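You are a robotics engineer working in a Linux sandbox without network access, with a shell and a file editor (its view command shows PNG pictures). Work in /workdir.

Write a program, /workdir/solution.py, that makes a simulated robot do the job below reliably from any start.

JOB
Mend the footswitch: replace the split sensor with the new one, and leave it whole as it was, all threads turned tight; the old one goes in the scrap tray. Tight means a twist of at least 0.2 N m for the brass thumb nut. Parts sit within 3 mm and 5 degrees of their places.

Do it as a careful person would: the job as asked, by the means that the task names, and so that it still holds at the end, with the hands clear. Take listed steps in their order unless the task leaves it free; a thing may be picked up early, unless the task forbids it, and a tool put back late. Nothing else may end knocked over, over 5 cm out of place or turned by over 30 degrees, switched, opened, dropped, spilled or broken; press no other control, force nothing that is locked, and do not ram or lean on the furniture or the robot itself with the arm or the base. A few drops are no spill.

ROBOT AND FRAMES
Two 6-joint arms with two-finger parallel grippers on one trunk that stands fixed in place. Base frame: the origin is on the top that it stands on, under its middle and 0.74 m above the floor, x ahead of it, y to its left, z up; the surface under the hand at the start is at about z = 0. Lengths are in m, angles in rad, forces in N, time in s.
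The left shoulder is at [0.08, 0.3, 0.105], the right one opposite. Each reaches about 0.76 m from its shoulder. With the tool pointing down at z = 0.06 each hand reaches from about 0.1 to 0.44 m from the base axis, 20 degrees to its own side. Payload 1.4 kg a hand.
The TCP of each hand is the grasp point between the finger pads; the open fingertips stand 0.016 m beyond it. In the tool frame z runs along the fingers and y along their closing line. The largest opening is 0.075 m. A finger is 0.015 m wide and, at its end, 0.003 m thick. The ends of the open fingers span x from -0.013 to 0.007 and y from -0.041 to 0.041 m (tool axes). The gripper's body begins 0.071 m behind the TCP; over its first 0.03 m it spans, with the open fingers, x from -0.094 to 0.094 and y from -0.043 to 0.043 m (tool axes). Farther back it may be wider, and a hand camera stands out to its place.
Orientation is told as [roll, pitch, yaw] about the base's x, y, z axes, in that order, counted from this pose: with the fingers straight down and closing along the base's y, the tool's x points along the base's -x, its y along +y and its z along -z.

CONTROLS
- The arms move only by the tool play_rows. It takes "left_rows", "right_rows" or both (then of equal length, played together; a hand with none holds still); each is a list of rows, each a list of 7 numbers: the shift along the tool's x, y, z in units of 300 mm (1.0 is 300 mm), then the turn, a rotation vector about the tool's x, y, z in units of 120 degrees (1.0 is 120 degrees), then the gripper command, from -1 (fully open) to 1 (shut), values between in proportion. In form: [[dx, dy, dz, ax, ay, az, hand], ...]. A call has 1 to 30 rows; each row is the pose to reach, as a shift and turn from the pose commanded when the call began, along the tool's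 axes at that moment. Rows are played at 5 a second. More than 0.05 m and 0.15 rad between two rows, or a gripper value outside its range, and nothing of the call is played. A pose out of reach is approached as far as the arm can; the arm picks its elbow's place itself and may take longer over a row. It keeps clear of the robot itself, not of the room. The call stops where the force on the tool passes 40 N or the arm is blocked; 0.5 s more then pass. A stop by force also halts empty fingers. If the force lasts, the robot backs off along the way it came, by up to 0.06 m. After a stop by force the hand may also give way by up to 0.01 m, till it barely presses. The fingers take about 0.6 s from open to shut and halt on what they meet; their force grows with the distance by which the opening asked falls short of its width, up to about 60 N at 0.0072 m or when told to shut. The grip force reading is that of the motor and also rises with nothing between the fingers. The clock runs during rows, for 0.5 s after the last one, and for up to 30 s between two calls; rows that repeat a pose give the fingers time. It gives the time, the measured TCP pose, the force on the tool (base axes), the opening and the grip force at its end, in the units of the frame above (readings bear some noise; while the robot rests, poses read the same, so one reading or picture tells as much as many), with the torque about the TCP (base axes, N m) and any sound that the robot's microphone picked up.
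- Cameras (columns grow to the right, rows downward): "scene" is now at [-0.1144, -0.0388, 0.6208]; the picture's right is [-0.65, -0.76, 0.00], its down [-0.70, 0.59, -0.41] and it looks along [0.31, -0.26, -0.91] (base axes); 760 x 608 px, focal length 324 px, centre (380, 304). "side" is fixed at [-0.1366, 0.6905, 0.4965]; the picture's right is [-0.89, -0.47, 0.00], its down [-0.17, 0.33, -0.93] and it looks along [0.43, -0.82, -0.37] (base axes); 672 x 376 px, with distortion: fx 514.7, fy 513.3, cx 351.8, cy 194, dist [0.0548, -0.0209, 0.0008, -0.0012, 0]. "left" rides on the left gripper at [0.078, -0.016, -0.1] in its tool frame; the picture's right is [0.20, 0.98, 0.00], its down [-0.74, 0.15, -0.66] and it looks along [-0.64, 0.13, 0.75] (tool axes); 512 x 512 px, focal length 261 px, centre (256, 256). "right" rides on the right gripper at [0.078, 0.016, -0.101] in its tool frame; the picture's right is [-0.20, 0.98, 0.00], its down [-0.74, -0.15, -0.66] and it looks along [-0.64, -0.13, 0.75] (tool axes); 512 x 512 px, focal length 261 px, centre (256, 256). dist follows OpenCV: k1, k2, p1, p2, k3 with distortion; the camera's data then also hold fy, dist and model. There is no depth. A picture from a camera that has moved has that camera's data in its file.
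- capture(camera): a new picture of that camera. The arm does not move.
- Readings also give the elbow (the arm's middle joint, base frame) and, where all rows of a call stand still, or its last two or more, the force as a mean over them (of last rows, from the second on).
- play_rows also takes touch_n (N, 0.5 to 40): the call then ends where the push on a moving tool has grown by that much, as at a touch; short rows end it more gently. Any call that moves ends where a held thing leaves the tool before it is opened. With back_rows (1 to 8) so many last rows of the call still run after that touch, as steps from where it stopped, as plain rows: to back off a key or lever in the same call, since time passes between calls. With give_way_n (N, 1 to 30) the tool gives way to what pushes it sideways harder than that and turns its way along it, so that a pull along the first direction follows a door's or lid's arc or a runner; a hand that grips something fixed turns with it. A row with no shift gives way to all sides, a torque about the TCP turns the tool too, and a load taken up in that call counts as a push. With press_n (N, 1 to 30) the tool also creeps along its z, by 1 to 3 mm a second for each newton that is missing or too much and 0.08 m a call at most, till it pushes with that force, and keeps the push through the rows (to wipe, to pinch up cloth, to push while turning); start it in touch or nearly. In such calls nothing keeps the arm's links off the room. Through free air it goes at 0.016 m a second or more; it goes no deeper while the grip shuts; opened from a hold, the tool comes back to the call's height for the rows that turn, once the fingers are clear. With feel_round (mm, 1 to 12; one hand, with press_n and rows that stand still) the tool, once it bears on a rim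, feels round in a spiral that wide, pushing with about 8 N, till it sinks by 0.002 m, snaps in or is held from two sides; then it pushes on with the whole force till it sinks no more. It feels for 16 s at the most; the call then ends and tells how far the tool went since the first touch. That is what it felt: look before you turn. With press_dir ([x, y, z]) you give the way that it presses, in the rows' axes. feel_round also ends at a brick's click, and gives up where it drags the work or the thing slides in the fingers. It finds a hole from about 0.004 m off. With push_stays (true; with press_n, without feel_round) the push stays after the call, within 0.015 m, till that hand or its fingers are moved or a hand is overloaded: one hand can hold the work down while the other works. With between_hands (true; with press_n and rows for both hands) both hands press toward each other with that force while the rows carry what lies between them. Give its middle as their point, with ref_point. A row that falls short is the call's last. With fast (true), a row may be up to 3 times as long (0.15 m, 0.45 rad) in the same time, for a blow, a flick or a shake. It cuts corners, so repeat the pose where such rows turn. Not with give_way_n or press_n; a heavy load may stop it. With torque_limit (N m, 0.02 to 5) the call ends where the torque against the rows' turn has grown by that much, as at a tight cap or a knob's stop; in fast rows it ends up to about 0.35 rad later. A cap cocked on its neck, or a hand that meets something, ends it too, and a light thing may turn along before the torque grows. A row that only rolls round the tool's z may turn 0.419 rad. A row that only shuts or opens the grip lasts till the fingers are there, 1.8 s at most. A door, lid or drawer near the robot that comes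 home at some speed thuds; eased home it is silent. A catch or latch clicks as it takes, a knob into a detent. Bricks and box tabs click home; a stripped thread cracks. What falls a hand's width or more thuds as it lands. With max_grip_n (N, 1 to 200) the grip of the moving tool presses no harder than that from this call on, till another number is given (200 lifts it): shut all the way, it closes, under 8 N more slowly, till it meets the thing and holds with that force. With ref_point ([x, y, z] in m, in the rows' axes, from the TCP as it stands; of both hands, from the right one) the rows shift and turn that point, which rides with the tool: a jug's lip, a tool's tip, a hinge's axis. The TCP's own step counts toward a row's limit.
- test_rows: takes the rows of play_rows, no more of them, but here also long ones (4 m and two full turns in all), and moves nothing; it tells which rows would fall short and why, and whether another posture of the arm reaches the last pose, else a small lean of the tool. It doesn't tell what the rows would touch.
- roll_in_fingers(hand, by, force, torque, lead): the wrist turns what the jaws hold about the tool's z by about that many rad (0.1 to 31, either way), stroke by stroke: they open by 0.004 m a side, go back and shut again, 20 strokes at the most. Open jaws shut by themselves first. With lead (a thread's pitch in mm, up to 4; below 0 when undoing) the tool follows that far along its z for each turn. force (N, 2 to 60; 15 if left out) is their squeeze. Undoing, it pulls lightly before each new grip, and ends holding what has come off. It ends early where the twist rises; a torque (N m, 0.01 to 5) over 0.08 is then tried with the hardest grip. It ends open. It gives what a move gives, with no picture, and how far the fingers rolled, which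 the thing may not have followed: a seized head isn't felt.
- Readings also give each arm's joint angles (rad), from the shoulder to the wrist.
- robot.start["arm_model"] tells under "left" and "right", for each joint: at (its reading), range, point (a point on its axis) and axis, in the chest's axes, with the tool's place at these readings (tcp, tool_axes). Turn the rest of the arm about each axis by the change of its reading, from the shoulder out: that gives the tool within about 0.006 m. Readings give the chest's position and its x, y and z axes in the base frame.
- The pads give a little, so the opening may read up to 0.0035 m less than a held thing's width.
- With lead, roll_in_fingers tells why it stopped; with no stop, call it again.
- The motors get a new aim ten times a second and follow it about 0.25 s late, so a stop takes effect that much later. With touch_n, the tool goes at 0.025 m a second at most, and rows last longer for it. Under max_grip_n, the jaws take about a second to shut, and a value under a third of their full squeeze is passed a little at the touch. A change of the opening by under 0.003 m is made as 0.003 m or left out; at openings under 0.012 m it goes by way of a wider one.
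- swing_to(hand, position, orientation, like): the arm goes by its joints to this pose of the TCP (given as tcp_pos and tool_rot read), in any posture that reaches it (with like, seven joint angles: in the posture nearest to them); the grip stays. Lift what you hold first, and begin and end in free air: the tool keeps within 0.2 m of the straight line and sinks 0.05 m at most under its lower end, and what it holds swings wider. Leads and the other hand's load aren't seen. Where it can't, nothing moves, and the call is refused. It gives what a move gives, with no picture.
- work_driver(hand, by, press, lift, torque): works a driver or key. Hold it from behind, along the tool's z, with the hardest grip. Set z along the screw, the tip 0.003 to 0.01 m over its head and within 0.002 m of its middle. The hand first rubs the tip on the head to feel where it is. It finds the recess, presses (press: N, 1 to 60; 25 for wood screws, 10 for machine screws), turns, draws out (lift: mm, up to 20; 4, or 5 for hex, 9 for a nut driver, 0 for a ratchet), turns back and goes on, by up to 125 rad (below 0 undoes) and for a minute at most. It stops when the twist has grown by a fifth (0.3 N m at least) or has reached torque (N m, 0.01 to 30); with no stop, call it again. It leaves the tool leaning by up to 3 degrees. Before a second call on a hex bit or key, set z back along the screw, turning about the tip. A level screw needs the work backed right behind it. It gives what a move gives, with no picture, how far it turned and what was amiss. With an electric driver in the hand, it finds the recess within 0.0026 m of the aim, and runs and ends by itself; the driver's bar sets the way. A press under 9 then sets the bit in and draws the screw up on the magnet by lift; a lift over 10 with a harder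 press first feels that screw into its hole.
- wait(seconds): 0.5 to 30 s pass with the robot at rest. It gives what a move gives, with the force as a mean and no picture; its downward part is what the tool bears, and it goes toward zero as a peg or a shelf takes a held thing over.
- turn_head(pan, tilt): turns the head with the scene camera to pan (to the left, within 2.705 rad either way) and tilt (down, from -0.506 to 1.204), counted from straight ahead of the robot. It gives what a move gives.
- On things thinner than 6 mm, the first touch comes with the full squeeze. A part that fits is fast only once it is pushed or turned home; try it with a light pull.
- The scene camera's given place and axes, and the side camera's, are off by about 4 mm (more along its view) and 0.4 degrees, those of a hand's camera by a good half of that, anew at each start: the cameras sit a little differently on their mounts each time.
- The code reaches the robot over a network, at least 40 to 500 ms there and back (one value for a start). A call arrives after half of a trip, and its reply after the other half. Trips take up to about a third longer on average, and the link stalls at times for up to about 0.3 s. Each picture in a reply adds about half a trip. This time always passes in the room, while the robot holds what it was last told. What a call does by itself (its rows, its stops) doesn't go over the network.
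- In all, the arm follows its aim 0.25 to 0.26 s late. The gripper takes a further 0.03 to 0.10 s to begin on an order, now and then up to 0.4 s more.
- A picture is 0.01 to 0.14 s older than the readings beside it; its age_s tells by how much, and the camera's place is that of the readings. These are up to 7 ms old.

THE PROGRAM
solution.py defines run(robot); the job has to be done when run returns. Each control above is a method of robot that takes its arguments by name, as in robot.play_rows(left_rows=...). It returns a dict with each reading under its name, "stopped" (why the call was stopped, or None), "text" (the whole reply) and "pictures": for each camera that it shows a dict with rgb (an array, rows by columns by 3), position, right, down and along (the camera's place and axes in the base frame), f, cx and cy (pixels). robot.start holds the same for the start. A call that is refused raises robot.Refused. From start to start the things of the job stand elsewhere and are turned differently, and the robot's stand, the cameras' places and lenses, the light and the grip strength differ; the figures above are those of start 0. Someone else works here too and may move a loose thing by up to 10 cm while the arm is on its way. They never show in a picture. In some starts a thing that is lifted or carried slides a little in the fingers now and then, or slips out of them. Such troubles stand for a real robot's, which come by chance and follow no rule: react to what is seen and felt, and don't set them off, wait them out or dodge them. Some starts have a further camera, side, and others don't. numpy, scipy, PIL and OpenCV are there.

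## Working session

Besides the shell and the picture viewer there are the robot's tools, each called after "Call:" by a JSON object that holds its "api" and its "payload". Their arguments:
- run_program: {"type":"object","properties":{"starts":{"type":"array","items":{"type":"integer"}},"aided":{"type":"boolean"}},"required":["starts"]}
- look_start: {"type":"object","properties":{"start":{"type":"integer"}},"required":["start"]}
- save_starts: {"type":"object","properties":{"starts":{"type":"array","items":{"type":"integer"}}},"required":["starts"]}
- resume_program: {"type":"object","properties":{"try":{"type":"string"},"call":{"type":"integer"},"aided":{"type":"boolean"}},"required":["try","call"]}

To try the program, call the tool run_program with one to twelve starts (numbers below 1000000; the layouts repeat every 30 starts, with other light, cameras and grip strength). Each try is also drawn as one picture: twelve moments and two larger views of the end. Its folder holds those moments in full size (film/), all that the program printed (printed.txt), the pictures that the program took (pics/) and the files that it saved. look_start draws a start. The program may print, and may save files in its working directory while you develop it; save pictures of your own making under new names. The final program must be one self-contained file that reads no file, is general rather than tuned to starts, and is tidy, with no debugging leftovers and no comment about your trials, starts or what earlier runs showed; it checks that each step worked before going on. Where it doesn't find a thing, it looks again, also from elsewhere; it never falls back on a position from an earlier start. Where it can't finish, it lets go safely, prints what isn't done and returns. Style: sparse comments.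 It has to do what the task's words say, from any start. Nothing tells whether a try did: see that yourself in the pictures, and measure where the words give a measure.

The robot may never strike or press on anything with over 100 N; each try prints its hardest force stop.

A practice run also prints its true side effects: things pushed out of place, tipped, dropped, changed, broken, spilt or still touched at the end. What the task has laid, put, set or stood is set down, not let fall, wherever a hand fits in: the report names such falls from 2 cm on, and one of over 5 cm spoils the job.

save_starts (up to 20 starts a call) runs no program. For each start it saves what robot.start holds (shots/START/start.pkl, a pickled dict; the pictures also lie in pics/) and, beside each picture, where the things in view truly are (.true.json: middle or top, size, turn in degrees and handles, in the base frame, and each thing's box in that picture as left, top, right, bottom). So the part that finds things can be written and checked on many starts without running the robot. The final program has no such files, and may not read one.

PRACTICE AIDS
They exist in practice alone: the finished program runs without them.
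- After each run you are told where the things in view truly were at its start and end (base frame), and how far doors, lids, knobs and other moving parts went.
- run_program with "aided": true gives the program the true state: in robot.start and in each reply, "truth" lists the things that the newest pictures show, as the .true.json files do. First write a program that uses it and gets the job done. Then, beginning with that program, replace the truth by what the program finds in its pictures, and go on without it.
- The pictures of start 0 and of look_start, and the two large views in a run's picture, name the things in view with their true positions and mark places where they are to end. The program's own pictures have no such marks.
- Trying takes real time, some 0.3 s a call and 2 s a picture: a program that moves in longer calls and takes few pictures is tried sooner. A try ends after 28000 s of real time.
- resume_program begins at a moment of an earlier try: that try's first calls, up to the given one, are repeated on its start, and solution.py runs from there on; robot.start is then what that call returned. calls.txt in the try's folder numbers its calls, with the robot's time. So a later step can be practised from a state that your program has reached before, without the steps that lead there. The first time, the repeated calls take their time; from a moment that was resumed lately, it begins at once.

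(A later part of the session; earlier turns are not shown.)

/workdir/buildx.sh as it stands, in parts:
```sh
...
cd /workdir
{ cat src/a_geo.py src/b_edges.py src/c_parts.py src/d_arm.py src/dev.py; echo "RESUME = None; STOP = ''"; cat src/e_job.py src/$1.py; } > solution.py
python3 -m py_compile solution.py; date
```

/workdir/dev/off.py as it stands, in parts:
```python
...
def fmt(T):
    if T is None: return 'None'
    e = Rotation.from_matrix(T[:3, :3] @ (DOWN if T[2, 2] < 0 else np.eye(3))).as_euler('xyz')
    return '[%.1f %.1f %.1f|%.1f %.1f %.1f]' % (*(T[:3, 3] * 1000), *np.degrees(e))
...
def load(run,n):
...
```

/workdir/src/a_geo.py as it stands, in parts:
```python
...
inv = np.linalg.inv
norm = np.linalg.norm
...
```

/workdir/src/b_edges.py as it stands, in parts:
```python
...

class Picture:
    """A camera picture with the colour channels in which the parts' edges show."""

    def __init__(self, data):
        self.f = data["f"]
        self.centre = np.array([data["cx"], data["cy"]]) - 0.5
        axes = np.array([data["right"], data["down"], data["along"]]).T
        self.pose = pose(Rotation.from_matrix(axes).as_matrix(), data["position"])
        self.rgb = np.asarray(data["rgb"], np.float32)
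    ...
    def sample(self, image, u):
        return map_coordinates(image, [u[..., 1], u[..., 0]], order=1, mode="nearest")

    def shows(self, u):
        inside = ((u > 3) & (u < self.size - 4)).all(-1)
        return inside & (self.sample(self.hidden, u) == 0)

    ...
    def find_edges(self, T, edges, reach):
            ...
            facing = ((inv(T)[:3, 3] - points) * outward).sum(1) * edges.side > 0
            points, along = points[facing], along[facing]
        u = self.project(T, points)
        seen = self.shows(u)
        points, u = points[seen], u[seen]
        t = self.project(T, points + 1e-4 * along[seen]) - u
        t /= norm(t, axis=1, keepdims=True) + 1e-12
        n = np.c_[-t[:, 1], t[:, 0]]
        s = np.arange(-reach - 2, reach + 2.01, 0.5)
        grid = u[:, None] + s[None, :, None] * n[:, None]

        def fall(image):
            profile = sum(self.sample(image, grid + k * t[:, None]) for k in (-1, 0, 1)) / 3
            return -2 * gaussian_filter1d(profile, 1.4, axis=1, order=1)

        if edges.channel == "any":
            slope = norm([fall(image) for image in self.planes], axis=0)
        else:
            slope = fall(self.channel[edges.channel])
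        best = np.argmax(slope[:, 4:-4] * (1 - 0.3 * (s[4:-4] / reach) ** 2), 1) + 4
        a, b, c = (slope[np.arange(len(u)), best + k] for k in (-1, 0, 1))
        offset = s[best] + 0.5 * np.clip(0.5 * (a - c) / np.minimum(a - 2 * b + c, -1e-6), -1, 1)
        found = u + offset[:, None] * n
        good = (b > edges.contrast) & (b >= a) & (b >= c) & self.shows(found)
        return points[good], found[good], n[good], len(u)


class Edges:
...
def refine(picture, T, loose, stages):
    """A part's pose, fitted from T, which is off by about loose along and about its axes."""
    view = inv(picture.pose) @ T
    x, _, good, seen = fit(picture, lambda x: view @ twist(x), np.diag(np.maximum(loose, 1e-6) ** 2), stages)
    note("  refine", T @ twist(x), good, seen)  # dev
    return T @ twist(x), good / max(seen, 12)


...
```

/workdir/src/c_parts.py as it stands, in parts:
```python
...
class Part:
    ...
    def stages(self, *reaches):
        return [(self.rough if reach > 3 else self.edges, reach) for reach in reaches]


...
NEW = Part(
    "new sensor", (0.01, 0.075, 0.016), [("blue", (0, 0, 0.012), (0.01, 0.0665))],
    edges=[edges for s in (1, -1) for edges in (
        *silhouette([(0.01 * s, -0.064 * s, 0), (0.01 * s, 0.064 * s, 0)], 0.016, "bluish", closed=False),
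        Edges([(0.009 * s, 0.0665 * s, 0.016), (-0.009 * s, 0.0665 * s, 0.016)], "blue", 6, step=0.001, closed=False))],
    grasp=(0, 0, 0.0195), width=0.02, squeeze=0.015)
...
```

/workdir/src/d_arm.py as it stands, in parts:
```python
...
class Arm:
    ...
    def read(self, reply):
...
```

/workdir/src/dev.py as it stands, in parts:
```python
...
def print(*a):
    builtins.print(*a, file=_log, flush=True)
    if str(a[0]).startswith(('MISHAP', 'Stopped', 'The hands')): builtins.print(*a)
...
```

```bash
cd /workdir && cat src/e_job.py
```

```text
# ---------------------------------------------------------------- the job

class Job:
    def __init__(self, robot):
        self.robot = robot
        self.head = robot.start["pictures"]["scene"]["position"]
        self.arms = [Arm(robot, hand, np.eye(4)) for hand in ("left", "right")]
        self.at = {BAR: shift(z=BAR_REST), OLD: shift(z=SEAT), NEW: None, TRAY: None,
                   **{nut: shift(0, y, NUT_REST) for nut, y in STUDS_OF.items()}}

    # ------------------------------------------------------------ finding things

    def overview(self, target):
        """A picture from the head, turned towards a point of the base frame."""
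        towards = target - np.array(self.head)
        tilt = np.arctan2(-towards[2], norm(towards[:2]))
        self.robot.turn_head(pan=float(np.arctan2(towards[1], towards[0])), tilt=float(np.clip(tilt, 0, 1.2)))
        return Picture(self.robot.capture(camera="scene")["pictures"]["scene"])

    def survey(self):
        """Finds the footswitch and what belongs to it, and makes the nearer arm ready."""
        picture = Picture(self.robot.start["pictures"]["scene"])
        mount, share = spot(picture, MOUNT, (0.25, 0, 0), 0.5)
        for y in (-0.3, 0.3, 0):
            if share > 0.35:
                break
            for arm in self.arms:
                if arm.points[0, 1] * y > 0:
                    arm.move(arm.rest_pose(0.16))
            other = self.overview(np.array([0.25, y, 0]))
            T, more = spot(other, MOUNT, (0.25, y, 0), 0.4)
            if more > share:
                picture, mount, share = other, T, more
        if share < 0.2:
            raise Trouble("the footswitch is not to be seen")
        picture.pose = inv(mount) @ picture.pose
        for part in (NEW, TRAY):
            self.at[part] = self.spot(picture, part, np.eye(4), 0.5)
        for arm in self.arms:
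            arm.mount = mount
        self.arms.sort(key=lambda arm: norm(arm.points[0, :2] - mount[:2, 3]))
        self.use(self.arm)

    def use(self, arm):
        """Clears the way for an arm; before its first work it looks at its fingers and at the mount."""
        for idle in self.arms:
            if idle is not arm and idle.woken and apart(idle.where(), idle.rest_pose()) > 0.03:
                idle.travel(idle.rest_pose())
        if arm.woken:
            return
        arm.move(arm.rest_pose(), OPEN)
        shoulder = apply(inv(arm.base()), arm.points[0])[:2]
        outward, distance = np.arctan2(-shoulder[1], -shoulder[0]), norm(shoulder)
        x, y = shoulder * (1 - min(distance, 0.33) / distance)
        sightings, calibrated = 0, False
        for turn, z in ((0, 0.125), (0.9, 0.1), (-0.9, 0.1), (0.4, 0.125), (-0.4, 0.11)):
            arm.move(downward(x, y, z, outward + turn))
            calibrated = calibrated or arm.calibrate_eye()
            sightings += arm.look().mounted
            if calibrated and sightings >= (1 if arm is self.arm else 3):
                break
        if arm is self.arm and not sightings:
            raise Trouble("the %s hand does not see the footswitch" % arm.hand)
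        arm.woken = True

    def floor(self, x, y):
        if abs(x) < 0.055 and abs(y) < 0.13:
            return PLATE_TOP
        return TRAY_FLOOR if self.in_tray([(x, y, 0)]) else 0.0

    def in_tray(self, points):
        tray = self.at[TRAY]
        return tray is not None and (abs(apply(inv(tray), points)[:, :2]) < TRAY.size[:2]).all()

    def spot(self, picture, part, around, radius):
        """A part's rough pose, turned as near as can be to around; look-alikes are left out."""
        hidden, view = picture.hidden.copy(), inv(picture.pose)
        if part is NEW:
            picture.cover(view, LABEL, 3)
        if part in NUTS or part is TRAY:
            for nut in NUTS:
                if nut is not part and apart(self.at[nut], around) > 0.02:
                    picture.cover(view @ self.at[nut], nut.corners * 0.9, 1)
        T, share = spot(picture, part, around[:3, 3], radius)
        picture.hidden = hidden
        if share < (0.3 if part in (OLD, TRAY) else 0.45):
            return None
        return level(*T[:3, 3], heading(around) + (0 if part.round else wrap(heading(T) - heading(around), np.pi)))

    def height_on_stud(self, picture, nut, y, z):
        T, share = refine(picture, shift(0, y, z), (0.0004, 0.0004, 0.003, 0, 0, 0), nut.stages(7, 4, 2, 2))
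        return T[2, 3] if share > 0.4 and NUT_REST - 0.002 < T[2, 3] < STUD_TOP else None

    def locate(self, arm, part, guess, picture=None):
        """A part's pose as the hand's camera sees it near guess, or None."""
        picture = picture or arm.look()
        for y in STUDS * part.round:
            z = apart(guess, shift(0, y)) < 0.01 and self.height_on_stud(picture, part, y, min(guess[2, 3], NUT_FREE))
            if z:
                return level(0, y, z, heading(guess))
        T = self.spot(picture, part, guess, 0.025)
        if T is None or apart(T, guess) > 0.02:
            T = self.spot(picture, part, guess, 0.12)
        if T is None:
            return None
        spin = 0 if part.round else 0.05
        free, share = refine(picture, T, (0.006, 0.006, 0.012, 0.08, 0.08 if part.round else 0.02, spin),
                             part.stages(12, 8, 5, 3, 2, 2))
        if share < 0.3:
            return None
        floor = self.floor(*free[:2, 3])
        z = min([floor] + [SEAT, BAR_REST, NUT_REST] * (floor == PLATE_TOP), key=lambda z: abs(z - free[2, 3]))
        if not picture.mounted and part is NEW and lean(free) < 0.12:
            flat = arm.learn(picture, part.stages(12, 8, 5, 3, 2, 2), flattened(T, z), (0.01, 0.01, 0, 0, 0, 0.05))
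            return free if flat is None else flat
        if abs(z - free[2, 3]) < 0.004 and lean(free) < 0.1:
            flat, flat_share = refine(picture, flattened(free, z), (0.004, 0.004, 0, 0, 0, spin), part.stages(6, 3, 2, 2))
            if flat_share > 0.6 * share:
                return flat
        return free

    def search(self, part, arm):
        """Yields likely places of a part, as seen from the head and then by the hand from further places."""
        last = self.at[part]
        around = np.eye(4) if last is None else flattened(last, 0)
        for offset in (None, (0, 0), (0, 0.15), (0, -0.15), (0.06, 0.3), (0.06, -0.3), (-0.06, 0.07), (0.08, -0.07)):
            pictures = []
            if offset:
                view = self.view_pose(arm, np.clip(around[0, 3] + offset[0], -0.06, 0.04), around[1, 3] + offset[1])
                if view is None:
                    continue
                self.use(arm)
                arm.travel(view, None if arm.load else OPEN)
                pictures.append(arm.look())
            pictures.append(self.overview(apply(arm.base(), around[:3, 3])))
            pictures[-1].pose = inv(arm.base()) @ pictures[-1].pose
            for picture in pictures:
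                T = self.spot(picture, part, around, 0.5 if last is None else 0.3)
                if T is not None:
                    yield raised(T, self.floor(*T[:2, 3]))

    def view_pose(self, arm, x, y):
        out = np.array([x, y]) - apply(inv(arm.base()), arm.points[0])[:2]
        T = downward(x, y, 0.115, np.arctan2(out[1], out[0]))
        return T if norm(out) > 0.13 and arm.joints_for(T) is not None else None

    # ------------------------------------------------------------ taking and placing

    def clearance(self, tool, part):
        solids = [(shift(*middle), size) for middle, size in SOLIDS]
        solids += [(self.at[other], other.size) for other in (*NUTS, BAR) if other is not part]
        gaps = []
        for T, size in solids:
            points = apply(inv(T) @ tool, finger_points(part.width + 0.012))
            gaps.append(np.c_[abs(points[:, :2]) - size[:2], points[:, 2] - size[2] + 0.003].max(1).min())
        return min(gaps)

    def facing(self, arm, part, T):
        """Of the like poses of a part, the one in which the arm holds it best, or None."""
        best, least = None, np.inf
        for turn in np.arange(0, 6.28, np.pi / 12 if part.round else np.pi):
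            like = T @ level(0, 0, 0, turn)
            tool = like @ part.hold
            if arm.reaches(tool):
                cost = abs(arm.joints_for(tool)[5]) + 0.5 * (turn > 0 and not part.round)
                if part.round:
                    cost -= 1000 * min(self.clearance(tool, part), 0.004)
                if cost < least:
                    best, least = like, cost
        return best

    def aside(self, part, arms):
        """A free place for a part that these arms reach."""
        places = [shift(0.08, 0.04), shift(0.13, 0.04)] + [level(0, y, 0, np.pi / 2) for y in (0.19, 0.24, 0.29, -0.17)]
        if part.round:
            places = [shift(0.037, 1.14 * side * STUDS_OF[part], PLATE_TOP) for side in (1, -1)] + places[2:]
        for T in places:
            points = apply(T, np.linspace(*part.ends, 20))
            gaps = [(abs(apply(inv(place), points)[:, :2]) - other.size[:2]).max(1).min()
                    for other, place in self.at.items() if other is not part and place is not None]
            if min(gaps) > part.size[0] + 0.008 and all(self.facing(arm, part, T) is not None for arm in arms):
                return T
        raise Trouble("there is no free place for the %s" % part.name)

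    def approach(self, arm, part, T):
        """Brings the open fingers round a part, by looks on the way down; None if it is not there."""
        opening = CLEAR if part.round else part.width + 0.024
        near = False
        for _ in range(8):
            tool = shift(z=part.size[2] + 0.022 - part.hold[2, 3]) @ T @ part.hold
            if not near:
                tool = raised(tool, np.clip(tool[2, 3] + 0.04, 0.085, 0.1))
                if arm.joints_for(tool) is None:
                    tool = raised(tool, 0.08)
            arm.travel(tool, opening)
            seen = self.locate(arm, part, T)
            if seen is None:
                return None
            astray = abs(apply(inv(T) @ seen, part.ends)[:, :2] - part.ends[:, :2]).max()
            self.at[part] = T = seen
            if astray > 0.02 or apart(arm.where(), T @ part.hold) > 0.02 or not arm.reaches(T @ part.hold):
                T, near = self.facing(arm, part, T), False
                if T is None:
                    raise Mishap("the %s is out of reach" % part.name)
            elif near and astray < 0.004:
                arm.move(T @ part.hold, pace=0.008)
                return T
            else:
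                near = True
        return None

    def pick(self, part, arm):
        """Finds a part and lifts it with this arm; if only the other arm reaches it, that one brings it nearer."""
        known = [] if self.at[part] is None else [self.at[part]]
        for T in itertools.chain(known, self.search(part, arm)):
            taker = next((taker for taker in (arm, *self.arms) if self.facing(taker, part, T) is not None), None)
            if taker is None:
                continue
            self.use(taker)
            T = self.approach(taker, part, self.facing(taker, part, T))
            if T is not None:
                taker.grip(part.squeeze)
                taker.take(part, T)
                self.lift(taker)
                if taker is not arm:
                    self.put_down(taker, self.aside(part, self.arms))
                    self.pick(part, arm)
                return
        raise Trouble("the %s is not to be found within reach" % part.name)

    def lift(self, arm):
        """Lifts what the hand holds straight up, and gives its pose."""
        lowest = apply(arm.where() @ arm.held, arm.load.ends)[:, 2].min()
        if lowest < CARRY - 0.002:
            arm.move(shift(z=CARRY - lowest) @ arm.where(), pace=0.006)
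        return arm.see_load(arm.look())

    def put_down(self, arm, goal):
        """Carries the load over goal, lowers it till it bears, and lets go."""
        part = arm.load
        goal = self.facing(arm, part, goal)
        if goal is None:
            raise Mishap("the %s cannot be put there" % part.name)
        for _ in range(3):
            arm.travel(raised(goal, CARRY) @ inv(arm.held))
            if apart(arm.see_load(arm.look()), goal) < 0.01:
                break
        self.lower(arm, goal)

    def lower(self, arm, goal):
        part = arm.load
        for above in (0.008, 0.002, -0.003, -0.007, -0.011, -0.015, -0.019):
            tool = shift(z=above) @ goal @ inv(arm.held)
            arm.move(tool, pace=0.012)
            if arm.where()[2, 3] - tool[2, 3] > 0.002 and above < 0.005:
                break
        self.at[part] = flattened(arm.let_go(), goal[2, 3])
        arm.rise()

    def press(self, arm, goal, depth):
        """Lowers the load to depth under goal; where it catches, rubs it round. Tells if it got to goal."""
        arm.move(shift(z=-depth) @ goal @ inv(arm.held), pace=0.004)
        for radius in (0.002, 0.0035, None):
            T = arm.see_load(arm.look())
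            if apply(T, arm.load.ends)[:, 2].mean() < goal[2, 3] + 0.002 or not radius:
                return radius is not None
            tool = shift(z=-depth) @ goal @ inv(arm.held)
            ring = [shift(radius * np.cos(a), radius * np.sin(a)) @ tool for a in np.arange(12) * np.pi / 5] + [tool]
            path = [arm.joints_for(T, margin=0) for T in ring]
            if any(q is None for q in path):
                return False
            arm.play(arm.against_friction(path))

    def insert(self, arm, goal, entry):
        """Lines the load up over goal, just above the height at which it may catch, and lowers it home."""
        part = arm.load
        goal = self.facing(arm, part, goal)
        if goal is None:
            raise Mishap("the place of the %s is out of reach" % part.name)
        over = raised(goal, entry + 0.004)
        for _ in range(3):
            arm.see_load(arm.hover(raised(goal, CARRY) @ inv(arm.held)))
            for count in range(6):
                arm.move(over @ inv(arm.held), pace=0.01, insist=count > 0)
                T = arm.see_load(arm.look())
                miss = norm((apply(T, part.ends) - apply(over, part.ends))[:, :2], axis=1).max()
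                note("  miss", round(miss * 1000, 2))  # dev
                if miss < 0.0007 + 0.0001 * count:
                    break
            halfway = raised(goal, max(goal[2, 3], entry - 0.005))
            if self.press(arm, halfway, 0.001) and (halfway[2, 3] == goal[2, 3] or self.press(arm, goal, 0.002)):
                self.at[part] = arm.let_go()
                return
        raise Mishap("the %s does not go home" % part.name)

    def recover(self):
        """Sets down what is still held and lifts the hands."""
        for arm in self.arms:
            if arm.load and arm.grips():
                self.lift(arm)
                self.put_down(arm, self.aside(arm.load, [arm]))
            elif arm.load:
                part, T = arm.load, arm.let_go()
                self.at[part] = flattened(T, self.floor(*T[:2, 3]))
            elif arm.opening < CLEAR:
                arm.grip(max(CLEAR, arm.width))
            arm.rise()

    def attempt(self, step, *args):
        """Does a step, beginning it again after each mishap."""
        for count in range(8):
            try:
                if count:
                    self.recover()
                return step(*args)
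            except (Mishap, self.robot.Refused) as mishap:
                why = str(mishap)
                note("MISHAP", why)  # dev
        raise Trouble(why)

    # ------------------------------------------------------------ the nuts

    def nut_height(self, nut, picture=None):
        """Measures how high a nut sits on its stud; if it is not there, notes where it is."""
        y, z = STUDS_OF[nut], self.at[nut][2, 3]
        z = self.height_on_stud(picture or self.arm.look(), nut, y, z)
        if z is None:
            self.at[nut] = shift(0, y, PLATE_TOP)
            raise Mishap("the %s is not seen on its stud" % nut.name)
        self.at[nut] = shift(0, y, z)
        return z

    def on_stud(self, nut):
        T = self.at[nut]
        return apart(T, shift(0, STUDS_OF[nut])) < 0.004 and T[2, 3] > NUT_REST - 0.002

    def straddle(self, nut, yaw):
        """Puts the open fingers round a nut on its stud, and gives the nut's height."""
        arm, y = self.arm, STUDS_OF[nut]
        self.use(arm)
        z = self.nut_height(nut, arm.hover(downward(0, y, 0.08, yaw), CLEAR))
        arm.move(downward(0, y, z + NUT_GRASP, yaw), pace=0.01)
        return self.nut_height(nut)

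    def take_off(self, nut):
        arm, y = self.arm, STUDS_OF[nut]
        if not self.on_stud(nut):
            return self.set_aside(nut)
        low, high = arm.yaw_range(0, y, 0.055)
        rise = PITCH * (high - low) / (2 * np.pi)
        z = self.straddle(nut, low)
        for count in range(20):
            start = min(z, NUT_FREE)
            if z > NUT_FREE + 0.0001:
                break
            arm.stroke(y, start + NUT_GRASP, start + rise + NUT_GRASP, low, high,
                       HARD if z < NUT_REST + 0.0006 else nut.squeeze)
            z += rise
            self.at[nut] = shift(0, y, min(z, NUT_FREE))
            if count % 4 == 1 and z < NUT_FREE - 0.0012:
                z = self.nut_height(nut)
        else:
            raise Mishap("the %s does not come up its stud" % nut.name)
        arm.stroke(y, start + NUT_GRASP, start + NUT_GRASP, low, (low + high) / 2, nut.squeeze, back=False)
        arm.take(nut, self.at[nut])
        holding = arm.where()
        if self.lift(arm)[2, 3] < STUD_TOP - 0.001:
            arm.move(holding)
            arm.let_go()
            raise Mishap("the %s is still on its thread" % nut.name)
        self.put_down(arm, self.aside(nut, [arm]))

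    def put_on(self, nut):
        """Starts a nut on its stud, runs it down and turns it tight."""
        arm, y = self.arm, STUDS_OF[nut]
        if not self.on_stud(nut):
            self.pick(nut, arm)
            self.insert(arm, shift(0, y, NUT_FREE), STUD_TOP)
            self.at[nut] = shift(0, y, NUT_FREE)
        low, high = arm.yaw_range(0, y, 0.055)
        drop = PITCH * (high - low) / (2 * np.pi)
        z = self.straddle(nut, high)
        for count in range(20):
            if z - drop < NUT_REST + 0.0004:
                break
            arm.stroke(y, z + NUT_GRASP - 0.0005, z - drop + NUT_GRASP - 0.0005, high, low, nut.squeeze)
            z -= drop
            self.at[nut] = shift(0, y, z)
            if count % 3 == 1 or z < NUT_REST + 0.002:
                z = self.nut_height(nut)
        else:
            raise Mishap("the %s does not run down its stud" % nut.name)
        self.tighten(y, low, high)
        if self.nut_height(nut) > NUT_REST + 0.001:
            raise Mishap("the %s is tight before it is down" % nut.name)
        arm.rise()

    def tighten(self, y, low, high):
        """Turns a nut by long steps till it bears, then by short ones till it is tight."""
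        arm, z, peak = self.arm, NUT_REST + NUT_GRASP, 0
        for _ in range(5):
            yaw = high - 0.1
            arm.move(downward(0, y, z, yaw))
            friction = np.clip(arm.twist(), 0.04, 0.2)
            arm.grip(HARD)
            if not arm.grips():
                raise Mishap("the fingers missed a nut")
            while peak < TIGHT and yaw > low + 0.1:
                step = min(0.42 if peak < 0.1 else 0.09, yaw - low)
                arm.stroke(y, z, z, yaw, yaw - step, HARD, back=False)
                yaw, peak = yaw - step, max(peak, arm.twist() - friction)
            arm.grip(CLEAR)
            if peak >= TIGHT:
                return
            arm.play(arm.against_friction(arm.arc(0, y, z, z, yaw, high)), fast=True)
            arm.look()
        raise Mishap("a nut does not get tight")

    # ------------------------------------------------------------ the other parts

    def set_aside(self, part):
        self.pick(part, self.arm)
        self.put_down(self.arm, self.aside(part, [self.arm]))

    def find_tray(self, arm):
        self.at[TRAY] = next(self.search(TRAY, arm), None)
        if self.at[TRAY] is None:
            raise Trouble("the scrap tray is not to be seen")

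    def scrap(self):
        if self.at[TRAY] is None:
            self.find_tray(self.arm)
        arm = next((arm for arm in self.arms if self.facing(arm, OLD, self.at[TRAY]) is not None), None)
        if arm is None:
            self.at[TRAY] = None
            raise Mishap("the scrap tray is out of reach")
        self.pick(OLD, arm)
        for _ in range(5):
            goal = self.facing(arm, OLD, raised(self.at[TRAY], TRAY_FLOOR))
            if goal is None:
                break
            arm.travel(raised(goal, CARRY) @ inv(arm.held))
            picture = arm.look()
            arm.see_load(picture)
            picture.cover(inv(arm.eye) @ arm.held, OLD.corners)
            tray = self.spot(picture, TRAY, raised(goal, 0), 0.12)
            if tray is None:
                self.find_tray(arm)
                continue
            self.at[TRAY] = tray
            if apart(tray, goal) < 0.012 and abs(wrap(heading(tray) - heading(goal))) < 0.15:
                self.lower(arm, raised(tray, TRAY_FLOOR))
                T = self.locate(arm, OLD, self.at[OLD])
                if T is not None and self.in_tray(apply(T, OLD.ends)):
                    return
                break
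        raise Mishap("the split sensor is not in the tray")

    def fit_part(self, part, height, entry):
        arm, goal = self.arm, shift(z=height)
        self.pick(part, arm)
        self.insert(arm, goal, entry)
        arm.rise(0.07)
        T = self.locate(arm, part, self.at[part])
        if T is not None:
            self.at[part] = T
        if T is None or norm(abs(apply(T, part.ends)) - abs(apply(goal, part.ends)), axis=1).max() > 0.002:
            raise Mishap("the %s does not sit in its place" % part.name)

    def retire(self):
        self.recover()
        for arm in self.arms:
            if arm.woken:
                arm.travel(arm.rest_pose(), OPEN)


def run(robot):
    job = None if RESUME else Job(robot)
    steps = [("find the footswitch", Job.survey),
             *[("take off the " + nut.name, Job.take_off, nut) for nut in NUTS],
             ("take off the bar", Job.set_aside, BAR),
             ("scrap the split sensor", Job.scrap),
             ("fit the new sensor", Job.fit_part, NEW, SEAT, CRADLE_TOP),
             ("put back the bar", Job.fit_part, BAR, BAR_REST, STUD_TOP),
             *[("put back and tighten the " + nut.name, Job.put_on, nut) for nut in NUTS]]
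    job, steps = dev_begin(job, robot, steps)  # dev
    try:
        while steps:
            job.attempt(steps[0][1], job, *steps[0][2:])
            if checkpoint(job, steps[0][0]): return  # dev
            steps.pop(0)
    except Trouble as why:
        print("Stopped: %s. Not done: %s." % (why, "; ".join(step[0] for step in steps)))
    try:
        job.attempt(job.retire)
    except Trouble as why:
        print("The hands are not clear: %s." % why)
```

```bash
cd /workdir && cat dev/off.py && cat dev/t5.py && cat lg.sh && cat src/x7.py && ls runs && ls runs/016_start101 | head -50
```

```text
import sys,pickle,json,time,numpy as np,cv2
for f in ('a_geo','b_edges','c_parts','d_arm'): exec(open(f'src/{f}.py').read())
np.set_printoptions(precision=2,suppress=True,linewidth=200)
def fmt(T):
    if T is None: return 'None'
    e = Rotation.from_matrix(T[:3, :3] @ (DOWN if T[2, 2] < 0 else np.eye(3))).as_euler('xyz')
    return '[%.1f %.1f %.1f|%.1f %.1f %.1f]' % (*(T[:3, 3] * 1000), *np.degrees(e))
QUIET=False
def note(kind,*a):
    if not QUIET: print(kind,*[fmt(x) if isinstance(x,np.ndarray) and x.shape==(4,4) else x for x in a])
def load(run,n):
    k=pickle.load(open(f'runs/{run}/k{n:03d}.pkl','rb')); P=k['pose']
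    p=Picture(dict(f=k.get('f',261.1),cx=k['rgb'].shape[1]/2,cy=k['rgb'].shape[0]/2,right=P[:3,0],down=P[:3,1],along=P[:3,2],position=P[:3,3],rgb=k['rgb']))
    if 'hidden' in k: p.hidden=k['hidden'].copy()
    else:
        c=inv(k['eye']); p.cover(c,HAND_BODY)
        for side in (1,-1):
            corners=finger_outline(k['width'],side); p.cover(c,corners[:5]); root=corners[5]+[0,0.02*side,-0.03]
            p.cover(c,[corners[0],corners[4],corners[5],root,root-[0,0.035*side,0]])
    p.tool=P@inv(k['eye']); p.k=k
    return p
def draw(p,T,edges,box=None,size=600,reach=2):
    V=inv(p.pose)@T
    pts=np.concatenate([p.project(V,e.points) for e in edges]); pts=pts[p.shows(pts)] if p.shows(pts).any() else pts
    if box is None:
        c=(pts.min(0)+pts.max(0))/2; h=(pts.max(0)-pts.min(0)).max()/2+12; box=(c[0]-h,c[1]-h,2*h)
    S=size/box[2]
    im=cv2.warpAffine(np.ascontiguousarray(p.rgb[...,::-1]).astype(np.uint8),np.array([[S,0,-box[0]*S],[0,S,-box[1]*S]]),(size,size),flags=cv2.INTER_CUBIC)
    for e in edges:
        P,u,n,_=p.find_edges(V,e,reach); m=p.project(V,P)
        for a,b,nn in zip(m,u,n):
            ok=abs((a-b)@nn)<0.7
            cv2.circle(im,tuple(((a-box[:2])*S).astype(int)),2,(0,255,0) if ok else (255,0,255),-1)
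            if not ok: cv2.line(im,tuple(((a-box[:2])*S).astype(int)),tuple(((b-box[:2])*S).astype(int)),(255,0,255),1)
    return im
def sheet(ims,cols=3):
    ims=list(ims)
    while len(ims)%cols: ims.append(ims[0]*0)
    cv2.imwrite('pics/a.png',np.vstack([np.hstack(ims[i:i+cols]) for i in range(0,len(ims),cols)]))
exec(open('dev/off.py').read())
QUIET=True
ims=[]
for run,n in (('016_start129',4),('016_start129',5),('016_start101',5),('016_start102',9),('013_start0',10),('016_start101',10)):
    p=load(run,n); T=p.tool@p.k['held']
    if run!='013_start0':
        h=inv(NEW.hold)@shift(0,0.001,0); T=p.tool@h
    ims.append(draw(p,T,NEW.edges,size=520,reach=3))
sheet(ims)
#!/bin/bash
# usage: lg.sh RUN [from-regex] [lines] : compact log
sed -n "/${2:-.}/,\$p" runs/$1/log.txt | grep -v "^  refine\|^  sight\|^  pic [0-9]* $\|^    \|^  File\|^Traceback\|^$" | sed 's/aim-q \[[^]]*\] //; s/ play / /; s/{.fast.: True}/fast/' | cut -c1-${W:-190} | head -${3:-80}

def run(robot):
    job = Job(Counting(robot))
    job.attempt(job.survey)
    arm = job.arm
    def shuttle():
        job.pick(NEW, arm)
        job.put_down(arm, job.aside(NEW, [arm]))
    def again():
        job.pick(NEW, arm)
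        job.put_down(arm, level(0, 0.19, 0, np.pi / 2))
    job.attempt(shuttle); checkpoint(job, 'a')
    job.attempt(again); checkpoint(job, 'b')
002_start1
004_start11
005_start11
006_start0
006_start15
007_start0
008_start0
008_start11
009_start0
010_start0
011_start0
012_start0
013_start0
014_start0
015_start0
016_start101
016_start102
016_start116
016_start129
017_start116
calls.txt
cp_a.pkl
cp_b.pkl
film
film.png
k
k000.pkl
k001.pkl
k002.pkl
k003.pkl
k004.pkl
k005.pkl
k006.pkl
k007.pkl
k008.pkl
k009.pkl
k010.pkl
log.txt
pics
printed.txt
solution.py
```

View /workdir/start0/pics/000_scene.png

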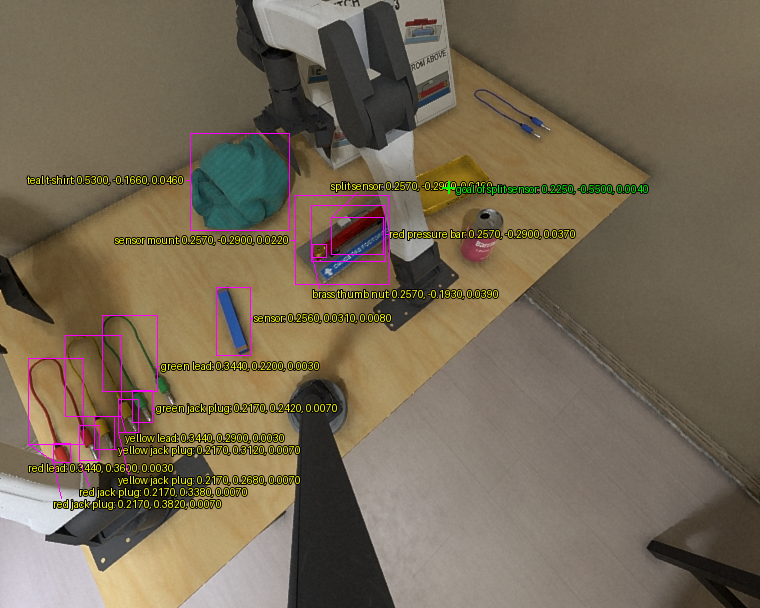

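```bash
cd /workdir && W=170 ./lg.sh 016_start101 . 70; grep -n "pic " runs/016_start101/log.txt | cut -c1-200
```

```text
  spot mount [206.0 60.0 0.0|0.0 0.0 0.0] 0.76
  spot new sensor [24.0 258.0 0.0|0.0 0.0 92.0] 0.96
  spot tray [-4.0 -268.0 0.0|0.0 0.0 172.0] 1.0
  7s l 5  [63.6 306.2 124.0|0.1 -0.7 17.3] w74.9 F [3.5, -1.0, 1.3] M 0.01 G 0.1  
  10s l 12  [-1.8 1.6 125.4|-0.2 -0.1 -58.8] w74.9 F [-1.3, 2.5, -1.8] M 0.04 G 0.1  
eye [ 2.02 -0.64  5.57  0.32  0.9   1.04] 119 146
  spot mount [10.0 42.0 0.0|0.0 0.0 0.0] 0.59
  16s l 10  [23.0 259.7 84.0|-0.1 0.3 2.3] w43.9 F [-0.1, 0.6, 1.1] M 0.04 G 0.0  
  spot mount [34.0 -34.0 0.0|0.0 0.0 36.0] 0.0
  spot new sensor [32.0 244.0 0.0|0.0 0.0 96.0] 0.93
  19s l 1  [33.2 246.8 77.0|0.1 0.3 5.4] w43.9 F [0.1, 0.8, 0.9] M -0.01 G 0.0  
  21s l 3  [31.4 246.8 37.4|-0.1 -0.1 5.3] w43.9 F [1.2, 0.0, 0.6] M -0.02 G 0.1  
  spot mount [60.0 -34.0 0.0|0.0 0.0 0.0] 0.0
  spot new sensor [34.4 247.3 -0.0|0.0 0.0 92.0] 0.95
  24s l 2  [33.6 247.0 19.3|-0.2 0.2 3.2] w43.9 F [-0.3, 0.2, 1.4] M 0.03 G 0.0  
  26s l 1  [33.5 246.7 19.3|-0.0 0.2 3.0] w18.5 F [-0.2, 0.2, 0.8] M 0.06 G 34.5  
  spot mount [38.0 -108.0 0.0|0.0 0.0 0.0] 0.0
  pic 3 sensor [0.224, 0.315, 0.008] yaw 3.0 tilt 1 z [0.0, 0.016]
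  held [0.2 1.0 -0.5|-0.1 -0.1 -0.0] 0.8 [34.4 246.5 0.3|0.3 0.1 93.0]
  30s l 9  [33.2 248.1 65.9|0.1 0.4 3.2] w18.5 F [-0.1, -0.9, -1.7] M 0.05 G 34.5  
  spot mount [32.0 -126.0 0.0|0.0 0.0 -28.0] 0.0
  pic 4 sensor [0.224, 0.315, 0.055] yaw 3.0 tilt 1 z [0.046, 0.063]
  held [0.5 1.0 -0.5|-0.1 -0.1 -0.0] 0.63 [34.1 247.7 46.9|0.5 -0.1 93.2]
  36s l 15  [79.6 41.9 66.3|-0.2 -0.1 -90.2] w18.5 F [-1.4, 1.7, -1.7] M 0.03 G 34.1  
  pic 5 sensor [0.281, 0.107, 0.055] yaw -90.0 tilt 2 z [0.045, 0.064]
  held [0.3 1.0 -0.6|-0.1 -0.1 -0.0] 0.54 [75.2 40.2 43.2|0.6 -0.2 -0.6]
  38s l 3  [80.0 40.9 26.4|-0.0 -0.2 -90.2] w18.5 F [0.4, -1.8, 0.0] M 0.01 G 34.2  
  40s l 1  [80.9 39.7 21.3|0.2 -0.2 -89.9] w18.5 F [1.0, 0.4, -0.4] M -0.02 G 33.9  
  41s l 1  [81.1 39.7 16.8|-0.0 -0.2 -90.5] w18.5 F [-0.1, -0.2, 0.3] M 0.05 G 34.8  
  42s l 1  [81.7 39.2 15.6|0.1 -0.2 -90.3] w18.5 F [0.8, -1.2, 5.0] M -0.07 G 34.3  
  44s l 1  [82.0 39.8 14.7|0.1 -0.0 -90.0] w32.3 F [0.9, -0.5, 2.8] M -0.02 G 0.0  
  46s l 6  [81.9 39.6 78.9|-0.2 0.3 -90.2] w32.3 F [-0.3, 0.1, -1.6] M 0.03 G 0.0  
=== checkpoint a call 22 sim 45.8 real 76
  48s l 1  [82.4 37.8 85.6|-0.0 0.1 -90.4] w43.6 F [0.2, 0.3, 0.0] M 0.01 G 0.1  
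  spot new sensor [79.4 38.2 0.0|0.0 0.0 0.0] 0.92
  50s l 3  [78.4 38.7 44.3|-0.5 5.3 -89.5] w43.6 F [1.4, -0.4, 0.8] M 0.04 G 0.0  
  spot mount [2.0 -36.0 0.0|0.0 0.0 0.0] 0.33
  spot new sensor [79.6 41.5 5.6|0.0 0.0 0.0] 0.87
  54s l 4  [78.9 40.0 27.9|-0.1 0.1 -90.1] w43.6 F [-0.5, -1.2, 5.5] M 0.02 G 0.5  
  56s l 1  [79.6 39.4 27.3|-0.3 -0.0 -90.1] w18.5 F [0.5, -2.1, 5.6] M -0.02 G 30.1  
  spot mount [-2.0 -32.0 0.0|0.0 0.0 -4.0] 0.28
  held [-0.5 0.4 7.4|-0.5 -0.0 0.6] 0.58 [79.9 39.0 0.3|0.4 0.3 -0.6]
  60s l 10  [78.2 40.1 72.3|-0.4 0.1 -90.1] w18.5 F [-0.2, 0.5, -0.8] M -0.01 G 29.9  
  pic 9 sensor [0.284, 0.105, 0.052] yaw -91.0 tilt 0 z [0.044, 0.061]
  held [-0.5 0.9 9.3|0.9 0.0 0.7] 0.6 [77.9 37.6 43.1|-1.1 0.3 -0.6]
  62s l 1  [77.2 39.6 75.7|-0.5 -0.0 -89.9] w18.5 F [0.7, 0.0, -1.7] M 0.01 G 29.6  
  66s l 14  [-0.5 189.3 76.6|0.0 0.5 0.9] w18.5 F [2.2, -1.4, -0.3] M 0.03 G 29.2  
  spot mount [10.0 -4.0 0.0|0.0 0.0 0.0] 0.11
  pic 10 sensor [0.195, 0.254, 0.057] yaw 0.0 tilt 0 z [0.049, 0.066]
  held [-1.4 1.4 12.7|3.3 0.0 0.8] 0.71 [1.4 190.7 44.5|-2.8 -0.1 90.1]
  70s l 3  [-2.0 190.7 39.7|0.1 3.3 1.0] w18.5 F [1.2, -1.6, 0.4] M -0.02 G 29.5  
  71s l 1  [-2.0 190.0 33.0|0.1 3.3 1.0] w18.5 F [0.4, 0.2, 1.0] M 0.0 G 29.8  
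  72s l 1  [-1.7 189.7 30.6|0.1 3.2 0.8] w18.5 F [-0.4, 1.7, 2.0] M 0.03 G 29.0  
  73s l 1  [-1.2 189.8 28.8|0.1 3.4 1.1] w18.5 F [-0.6, 0.4, 4.1] M -0.01 G 29.6  
  74s l 1  [-1.9 189.1 25.8|0.2 3.7 1.0] w32.3 F [0.0, -0.5, 1.0] M -0.05 G 0.0  
  77s l 5  [-1.9 188.7 79.4|0.2 3.9 1.0] w32.3 F [0.2, 0.4, -0.8] M 0.02 G 0.1  
=== checkpoint b call 40 sim 76.6 real 132
9:  pic 0 
14:  pic 1 
23:  pic 2 
32:  pic 3 sensor [0.224, 0.315, 0.008] yaw 3.0 tilt 1 z [0.0, 0.016]
40:  pic 4 sensor [0.224, 0.315, 0.055] yaw 3.0 tilt 1 z [0.046, 0.063]
46:  pic 5 sensor [0.281, 0.107, 0.055] yaw -90.0 tilt 2 z [0.045, 0.064]
59:  pic 6 
67:  pic 7 
77:  pic 8 
83:  pic 9 sensor [0.284, 0.105, 0.052] yaw -91.0 tilt 0 z [0.044, 0.061]
92:  pic 10 sensor [0.195, 0.254, 0.057] yaw 0.0 tilt 0 z [0.049, 0.066]
```

```bash
cd /workdir && cp -r src src_v2 && python3 - <<'E'
import re
s=open('src/b_edges.py').read()
old=s[s.index("        def fall(image):"):s.index("        offset = s[best]")]
new='''        def fall(image):
            profile = sum(self.sample(image, grid + k * t[:, None]) for k in (-1, 0, 1)) / 3
            return -2 * gaussian_filter1d(profile, 1.4, axis=1, order=1)

        rows = np.arange(len(u))
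        slope = change = norm([fall(image) for image in self.planes], axis=0)
        if edges.channel != "any":
            slope = fall(self.channel[edges.channel])
        best = np.argmax(slope[:, 6:-6] * (1 - 0.3 * (s[6:-6] / reach) ** 2), 1) + 6
        strong = (slope[rows, best] > edges.contrast) & (slope[rows, best] >= np.maximum(slope[rows, best - 1], slope[rows, best + 1]))
        if edges.channel.endswith("ish") and SHARPEN:
            # Blur shifts the edge of a colour ratio towards its darker side.
            slope = change
            best = np.argmax(change * (abs(s - s[best, None]) <= 2) * (1 - 0.1 * (s - s[best, None]) ** 2), 1)
        a, b, c = (slope[rows, best + k] for k in (-1, 0, 1))
'''
s=s.replace(old,new).replace("s = np.arange(-reach - 2, reach + 2.01, 0.5)","s = np.arange(-reach - 3, reach + 3.01, 0.5)")
s=s.replace("good = (b > edges.contrast) & (b >= a) & (b >= c) & self.shows(found)","good = strong & self.shows(found)")
s=s.replace("class Picture:","SHARPEN = True  # dev\nclass Picture:")
open('src/b_edges.py','w').write(s)
E
cat > dev/t6.py <<'E'
exec(open('dev/off.py').read())
import glob
QUIET=True
for run in ('016_start101','016_start102','016_start129'):
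    for f in sorted(glob.glob(f'runs/{run}/k0*.pkl')):
        n=int(f[-7:-4]); p=load(run,n)
        if p.k['load']!='new sensor': continue
        out=[]
        for SHARPEN in (False,True):
            T,share=refine(p,p.tool@inv(NEW.hold),(0.002,0.005,0.006,0.1,0.01,0.02),NEW.stages(14,9,5,3,2,2))
            out.append('%-40s %.2f'%(fmt(inv(T)@p.tool@inv(NEW.hold)),share))
        print(run,n,*out)
E
python3 dev/t6.py
```

```text
016_start101 4 [0.2 1.8 1.7|1.7 0.0 0.8]                0.72 [-0.1 1.7 1.3|1.4 0.0 0.3]               0.70
016_start101 5 [0.4 1.4 0.3|0.7 0.0 0.7]                0.57 [-0.1 1.6 1.0|1.2 0.0 0.4]               0.60
016_start101 9 [1.0 -0.4 5.0|-2.3 0.0 0.4]              0.48 [1.3 -0.6 4.4|-2.8 0.0 0.6]              0.68
016_start101 10 [1.8 -0.5 4.7|-2.8 0.1 0.8]              0.70 [1.3 -0.4 4.9|-2.6 0.1 0.5]              0.62
016_start102 4 [-1.3 -1.0 -0.4|-0.7 0.0 -0.2]           0.67 [-0.7 -0.5 0.6|0.1 0.0 0.1]              0.68
016_start102 5 [0.8 0.6 3.4|2.1 -0.1 -0.4]              0.98 [0.5 0.5 3.2|2.0 -0.0 0.2]               0.65
016_start102 9 [0.6 1.0 10.3|3.6 -0.1 -1.1]             0.83 [0.2 0.5 8.1|2.0 -0.1 -0.6]              0.81
016_start102 10 [0.4 0.7 9.1|2.6 -0.1 -1.0]              0.77 [-0.8 -1.0 4.0|-1.0 -0.0 0.0]            0.68
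016_start129 4 [0.8 0.4 3.5|2.6 -0.0 -0.1]              0.75 [-0.4 -0.2 1.6|1.1 -0.0 -0.4]            0.54
016_start129 5 [0.7 0.9 5.6|4.2 -0.1 -1.0]              0.80 [-0.2 -0.2 1.5|1.0 0.0 0.0]              0.70
016_start129 9 [0.2 2.0 7.4|3.2 -0.1 0.3]               0.80 [0.0 1.7 6.1|2.3 -0.1 0.7]               0.77
016_start129 10 [0.2 1.8 6.8|2.7 -0.1 0.3]               0.73 [0.0 1.5 5.8|1.9 -0.0 0.6]               0.68
```

```bash
cd /workdir && grep -n "checkpoint" runs/01[2345]*/log.txt | head -20; grep -n "pic " runs/013_start0/log.txt | cut -c1-150 | head -30
```

```text
runs/012_start0/log.txt:8:=== checkpoint survey call 4 sim 5.2 real 14
runs/012_start0/log.txt:50:=== checkpoint undo0 call 30 sim 81.1 real 157
runs/012_start0/log.txt:92:=== checkpoint undo1 call 56 sim 157.1 real 296
runs/012_start0/log.txt:127:=== checkpoint baroff call 73 sim 173.8 real 330
runs/013_start0/log.txt:54:=== checkpoint scrap call 98 sim 200.1 real 384
runs/013_start0/log.txt:123:=== checkpoint new call 125 sim 227.8 real 450
runs/013_start0/log.txt:201:=== checkpoint baron call 155 sim 249.0 real 488
runs/013_start0/log.txt:248:=== checkpoint nuton0 call 174 sim 267.1 real 521
runs/013_start0/log.txt:302:=== checkpoint tight0 call 204 sim 341.1 real 652
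runs/013_start0/log.txt:374:=== checkpoint nuton1 call 230 sim 363.6 real 700
5:  pic 0
9:  pic 1
15:  pic 2
22:  pic 3
27:  pic 4
33:  pic 5
40:  pic 6
50:  pic 7
58:  pic 8
65:  pic 9
73:  pic 10
78:  pic 11
84:  pic 12
89:  pic 13
95:  pic 14
101:  pic 15
107:  pic 16
112:  pic 17
119:  pic 18
127:  pic 19
133:  pic 20
140:  pic 21
145:  pic 22
151:  pic 23
156:  pic 24
162:  pic 25
168:  pic 26
174:  pic 27
180:  pic 28
186:  pic 29
```

```bash
cd /workdir && cat kv.py; python3 kv.py 013_start0 0 0 512 512 1 3 5 12 14 16 17 18
```

```text
import sys,pickle,cv2,numpy as np
# usage: kv.py run x0 y0 x1 y1 scale cols n1 n2 ...
run=sys.argv[1]; x0,y0,x1,y1=map(int,sys.argv[2:6]); sc=float(sys.argv[6]); cols=int(sys.argv[7]); ims=[]
for n in sys.argv[8:]:
    r,n=(n.split(':') if ':' in n else (run,n))
    k=pickle.load(open(f'runs/{r}/k{int(n):03d}.pkl','rb'))
    im=cv2.resize(np.ascontiguousarray(k['rgb'][y0:y1,x0:x1,::-1]),None,fx=sc,fy=sc,interpolation=cv2.INTER_CUBIC if sc>1 else cv2.INTER_AREA)
    cv2.putText(im,n,(5,20),0,.7,(0,255,0),2); ims.append(im)
while len(ims)%cols: ims.append(ims[0]*0)
cv2.imwrite('pics/a.png',np.vstack([np.hstack(ims[i:i+cols]) for i in range(0,len(ims),cols)]))
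```

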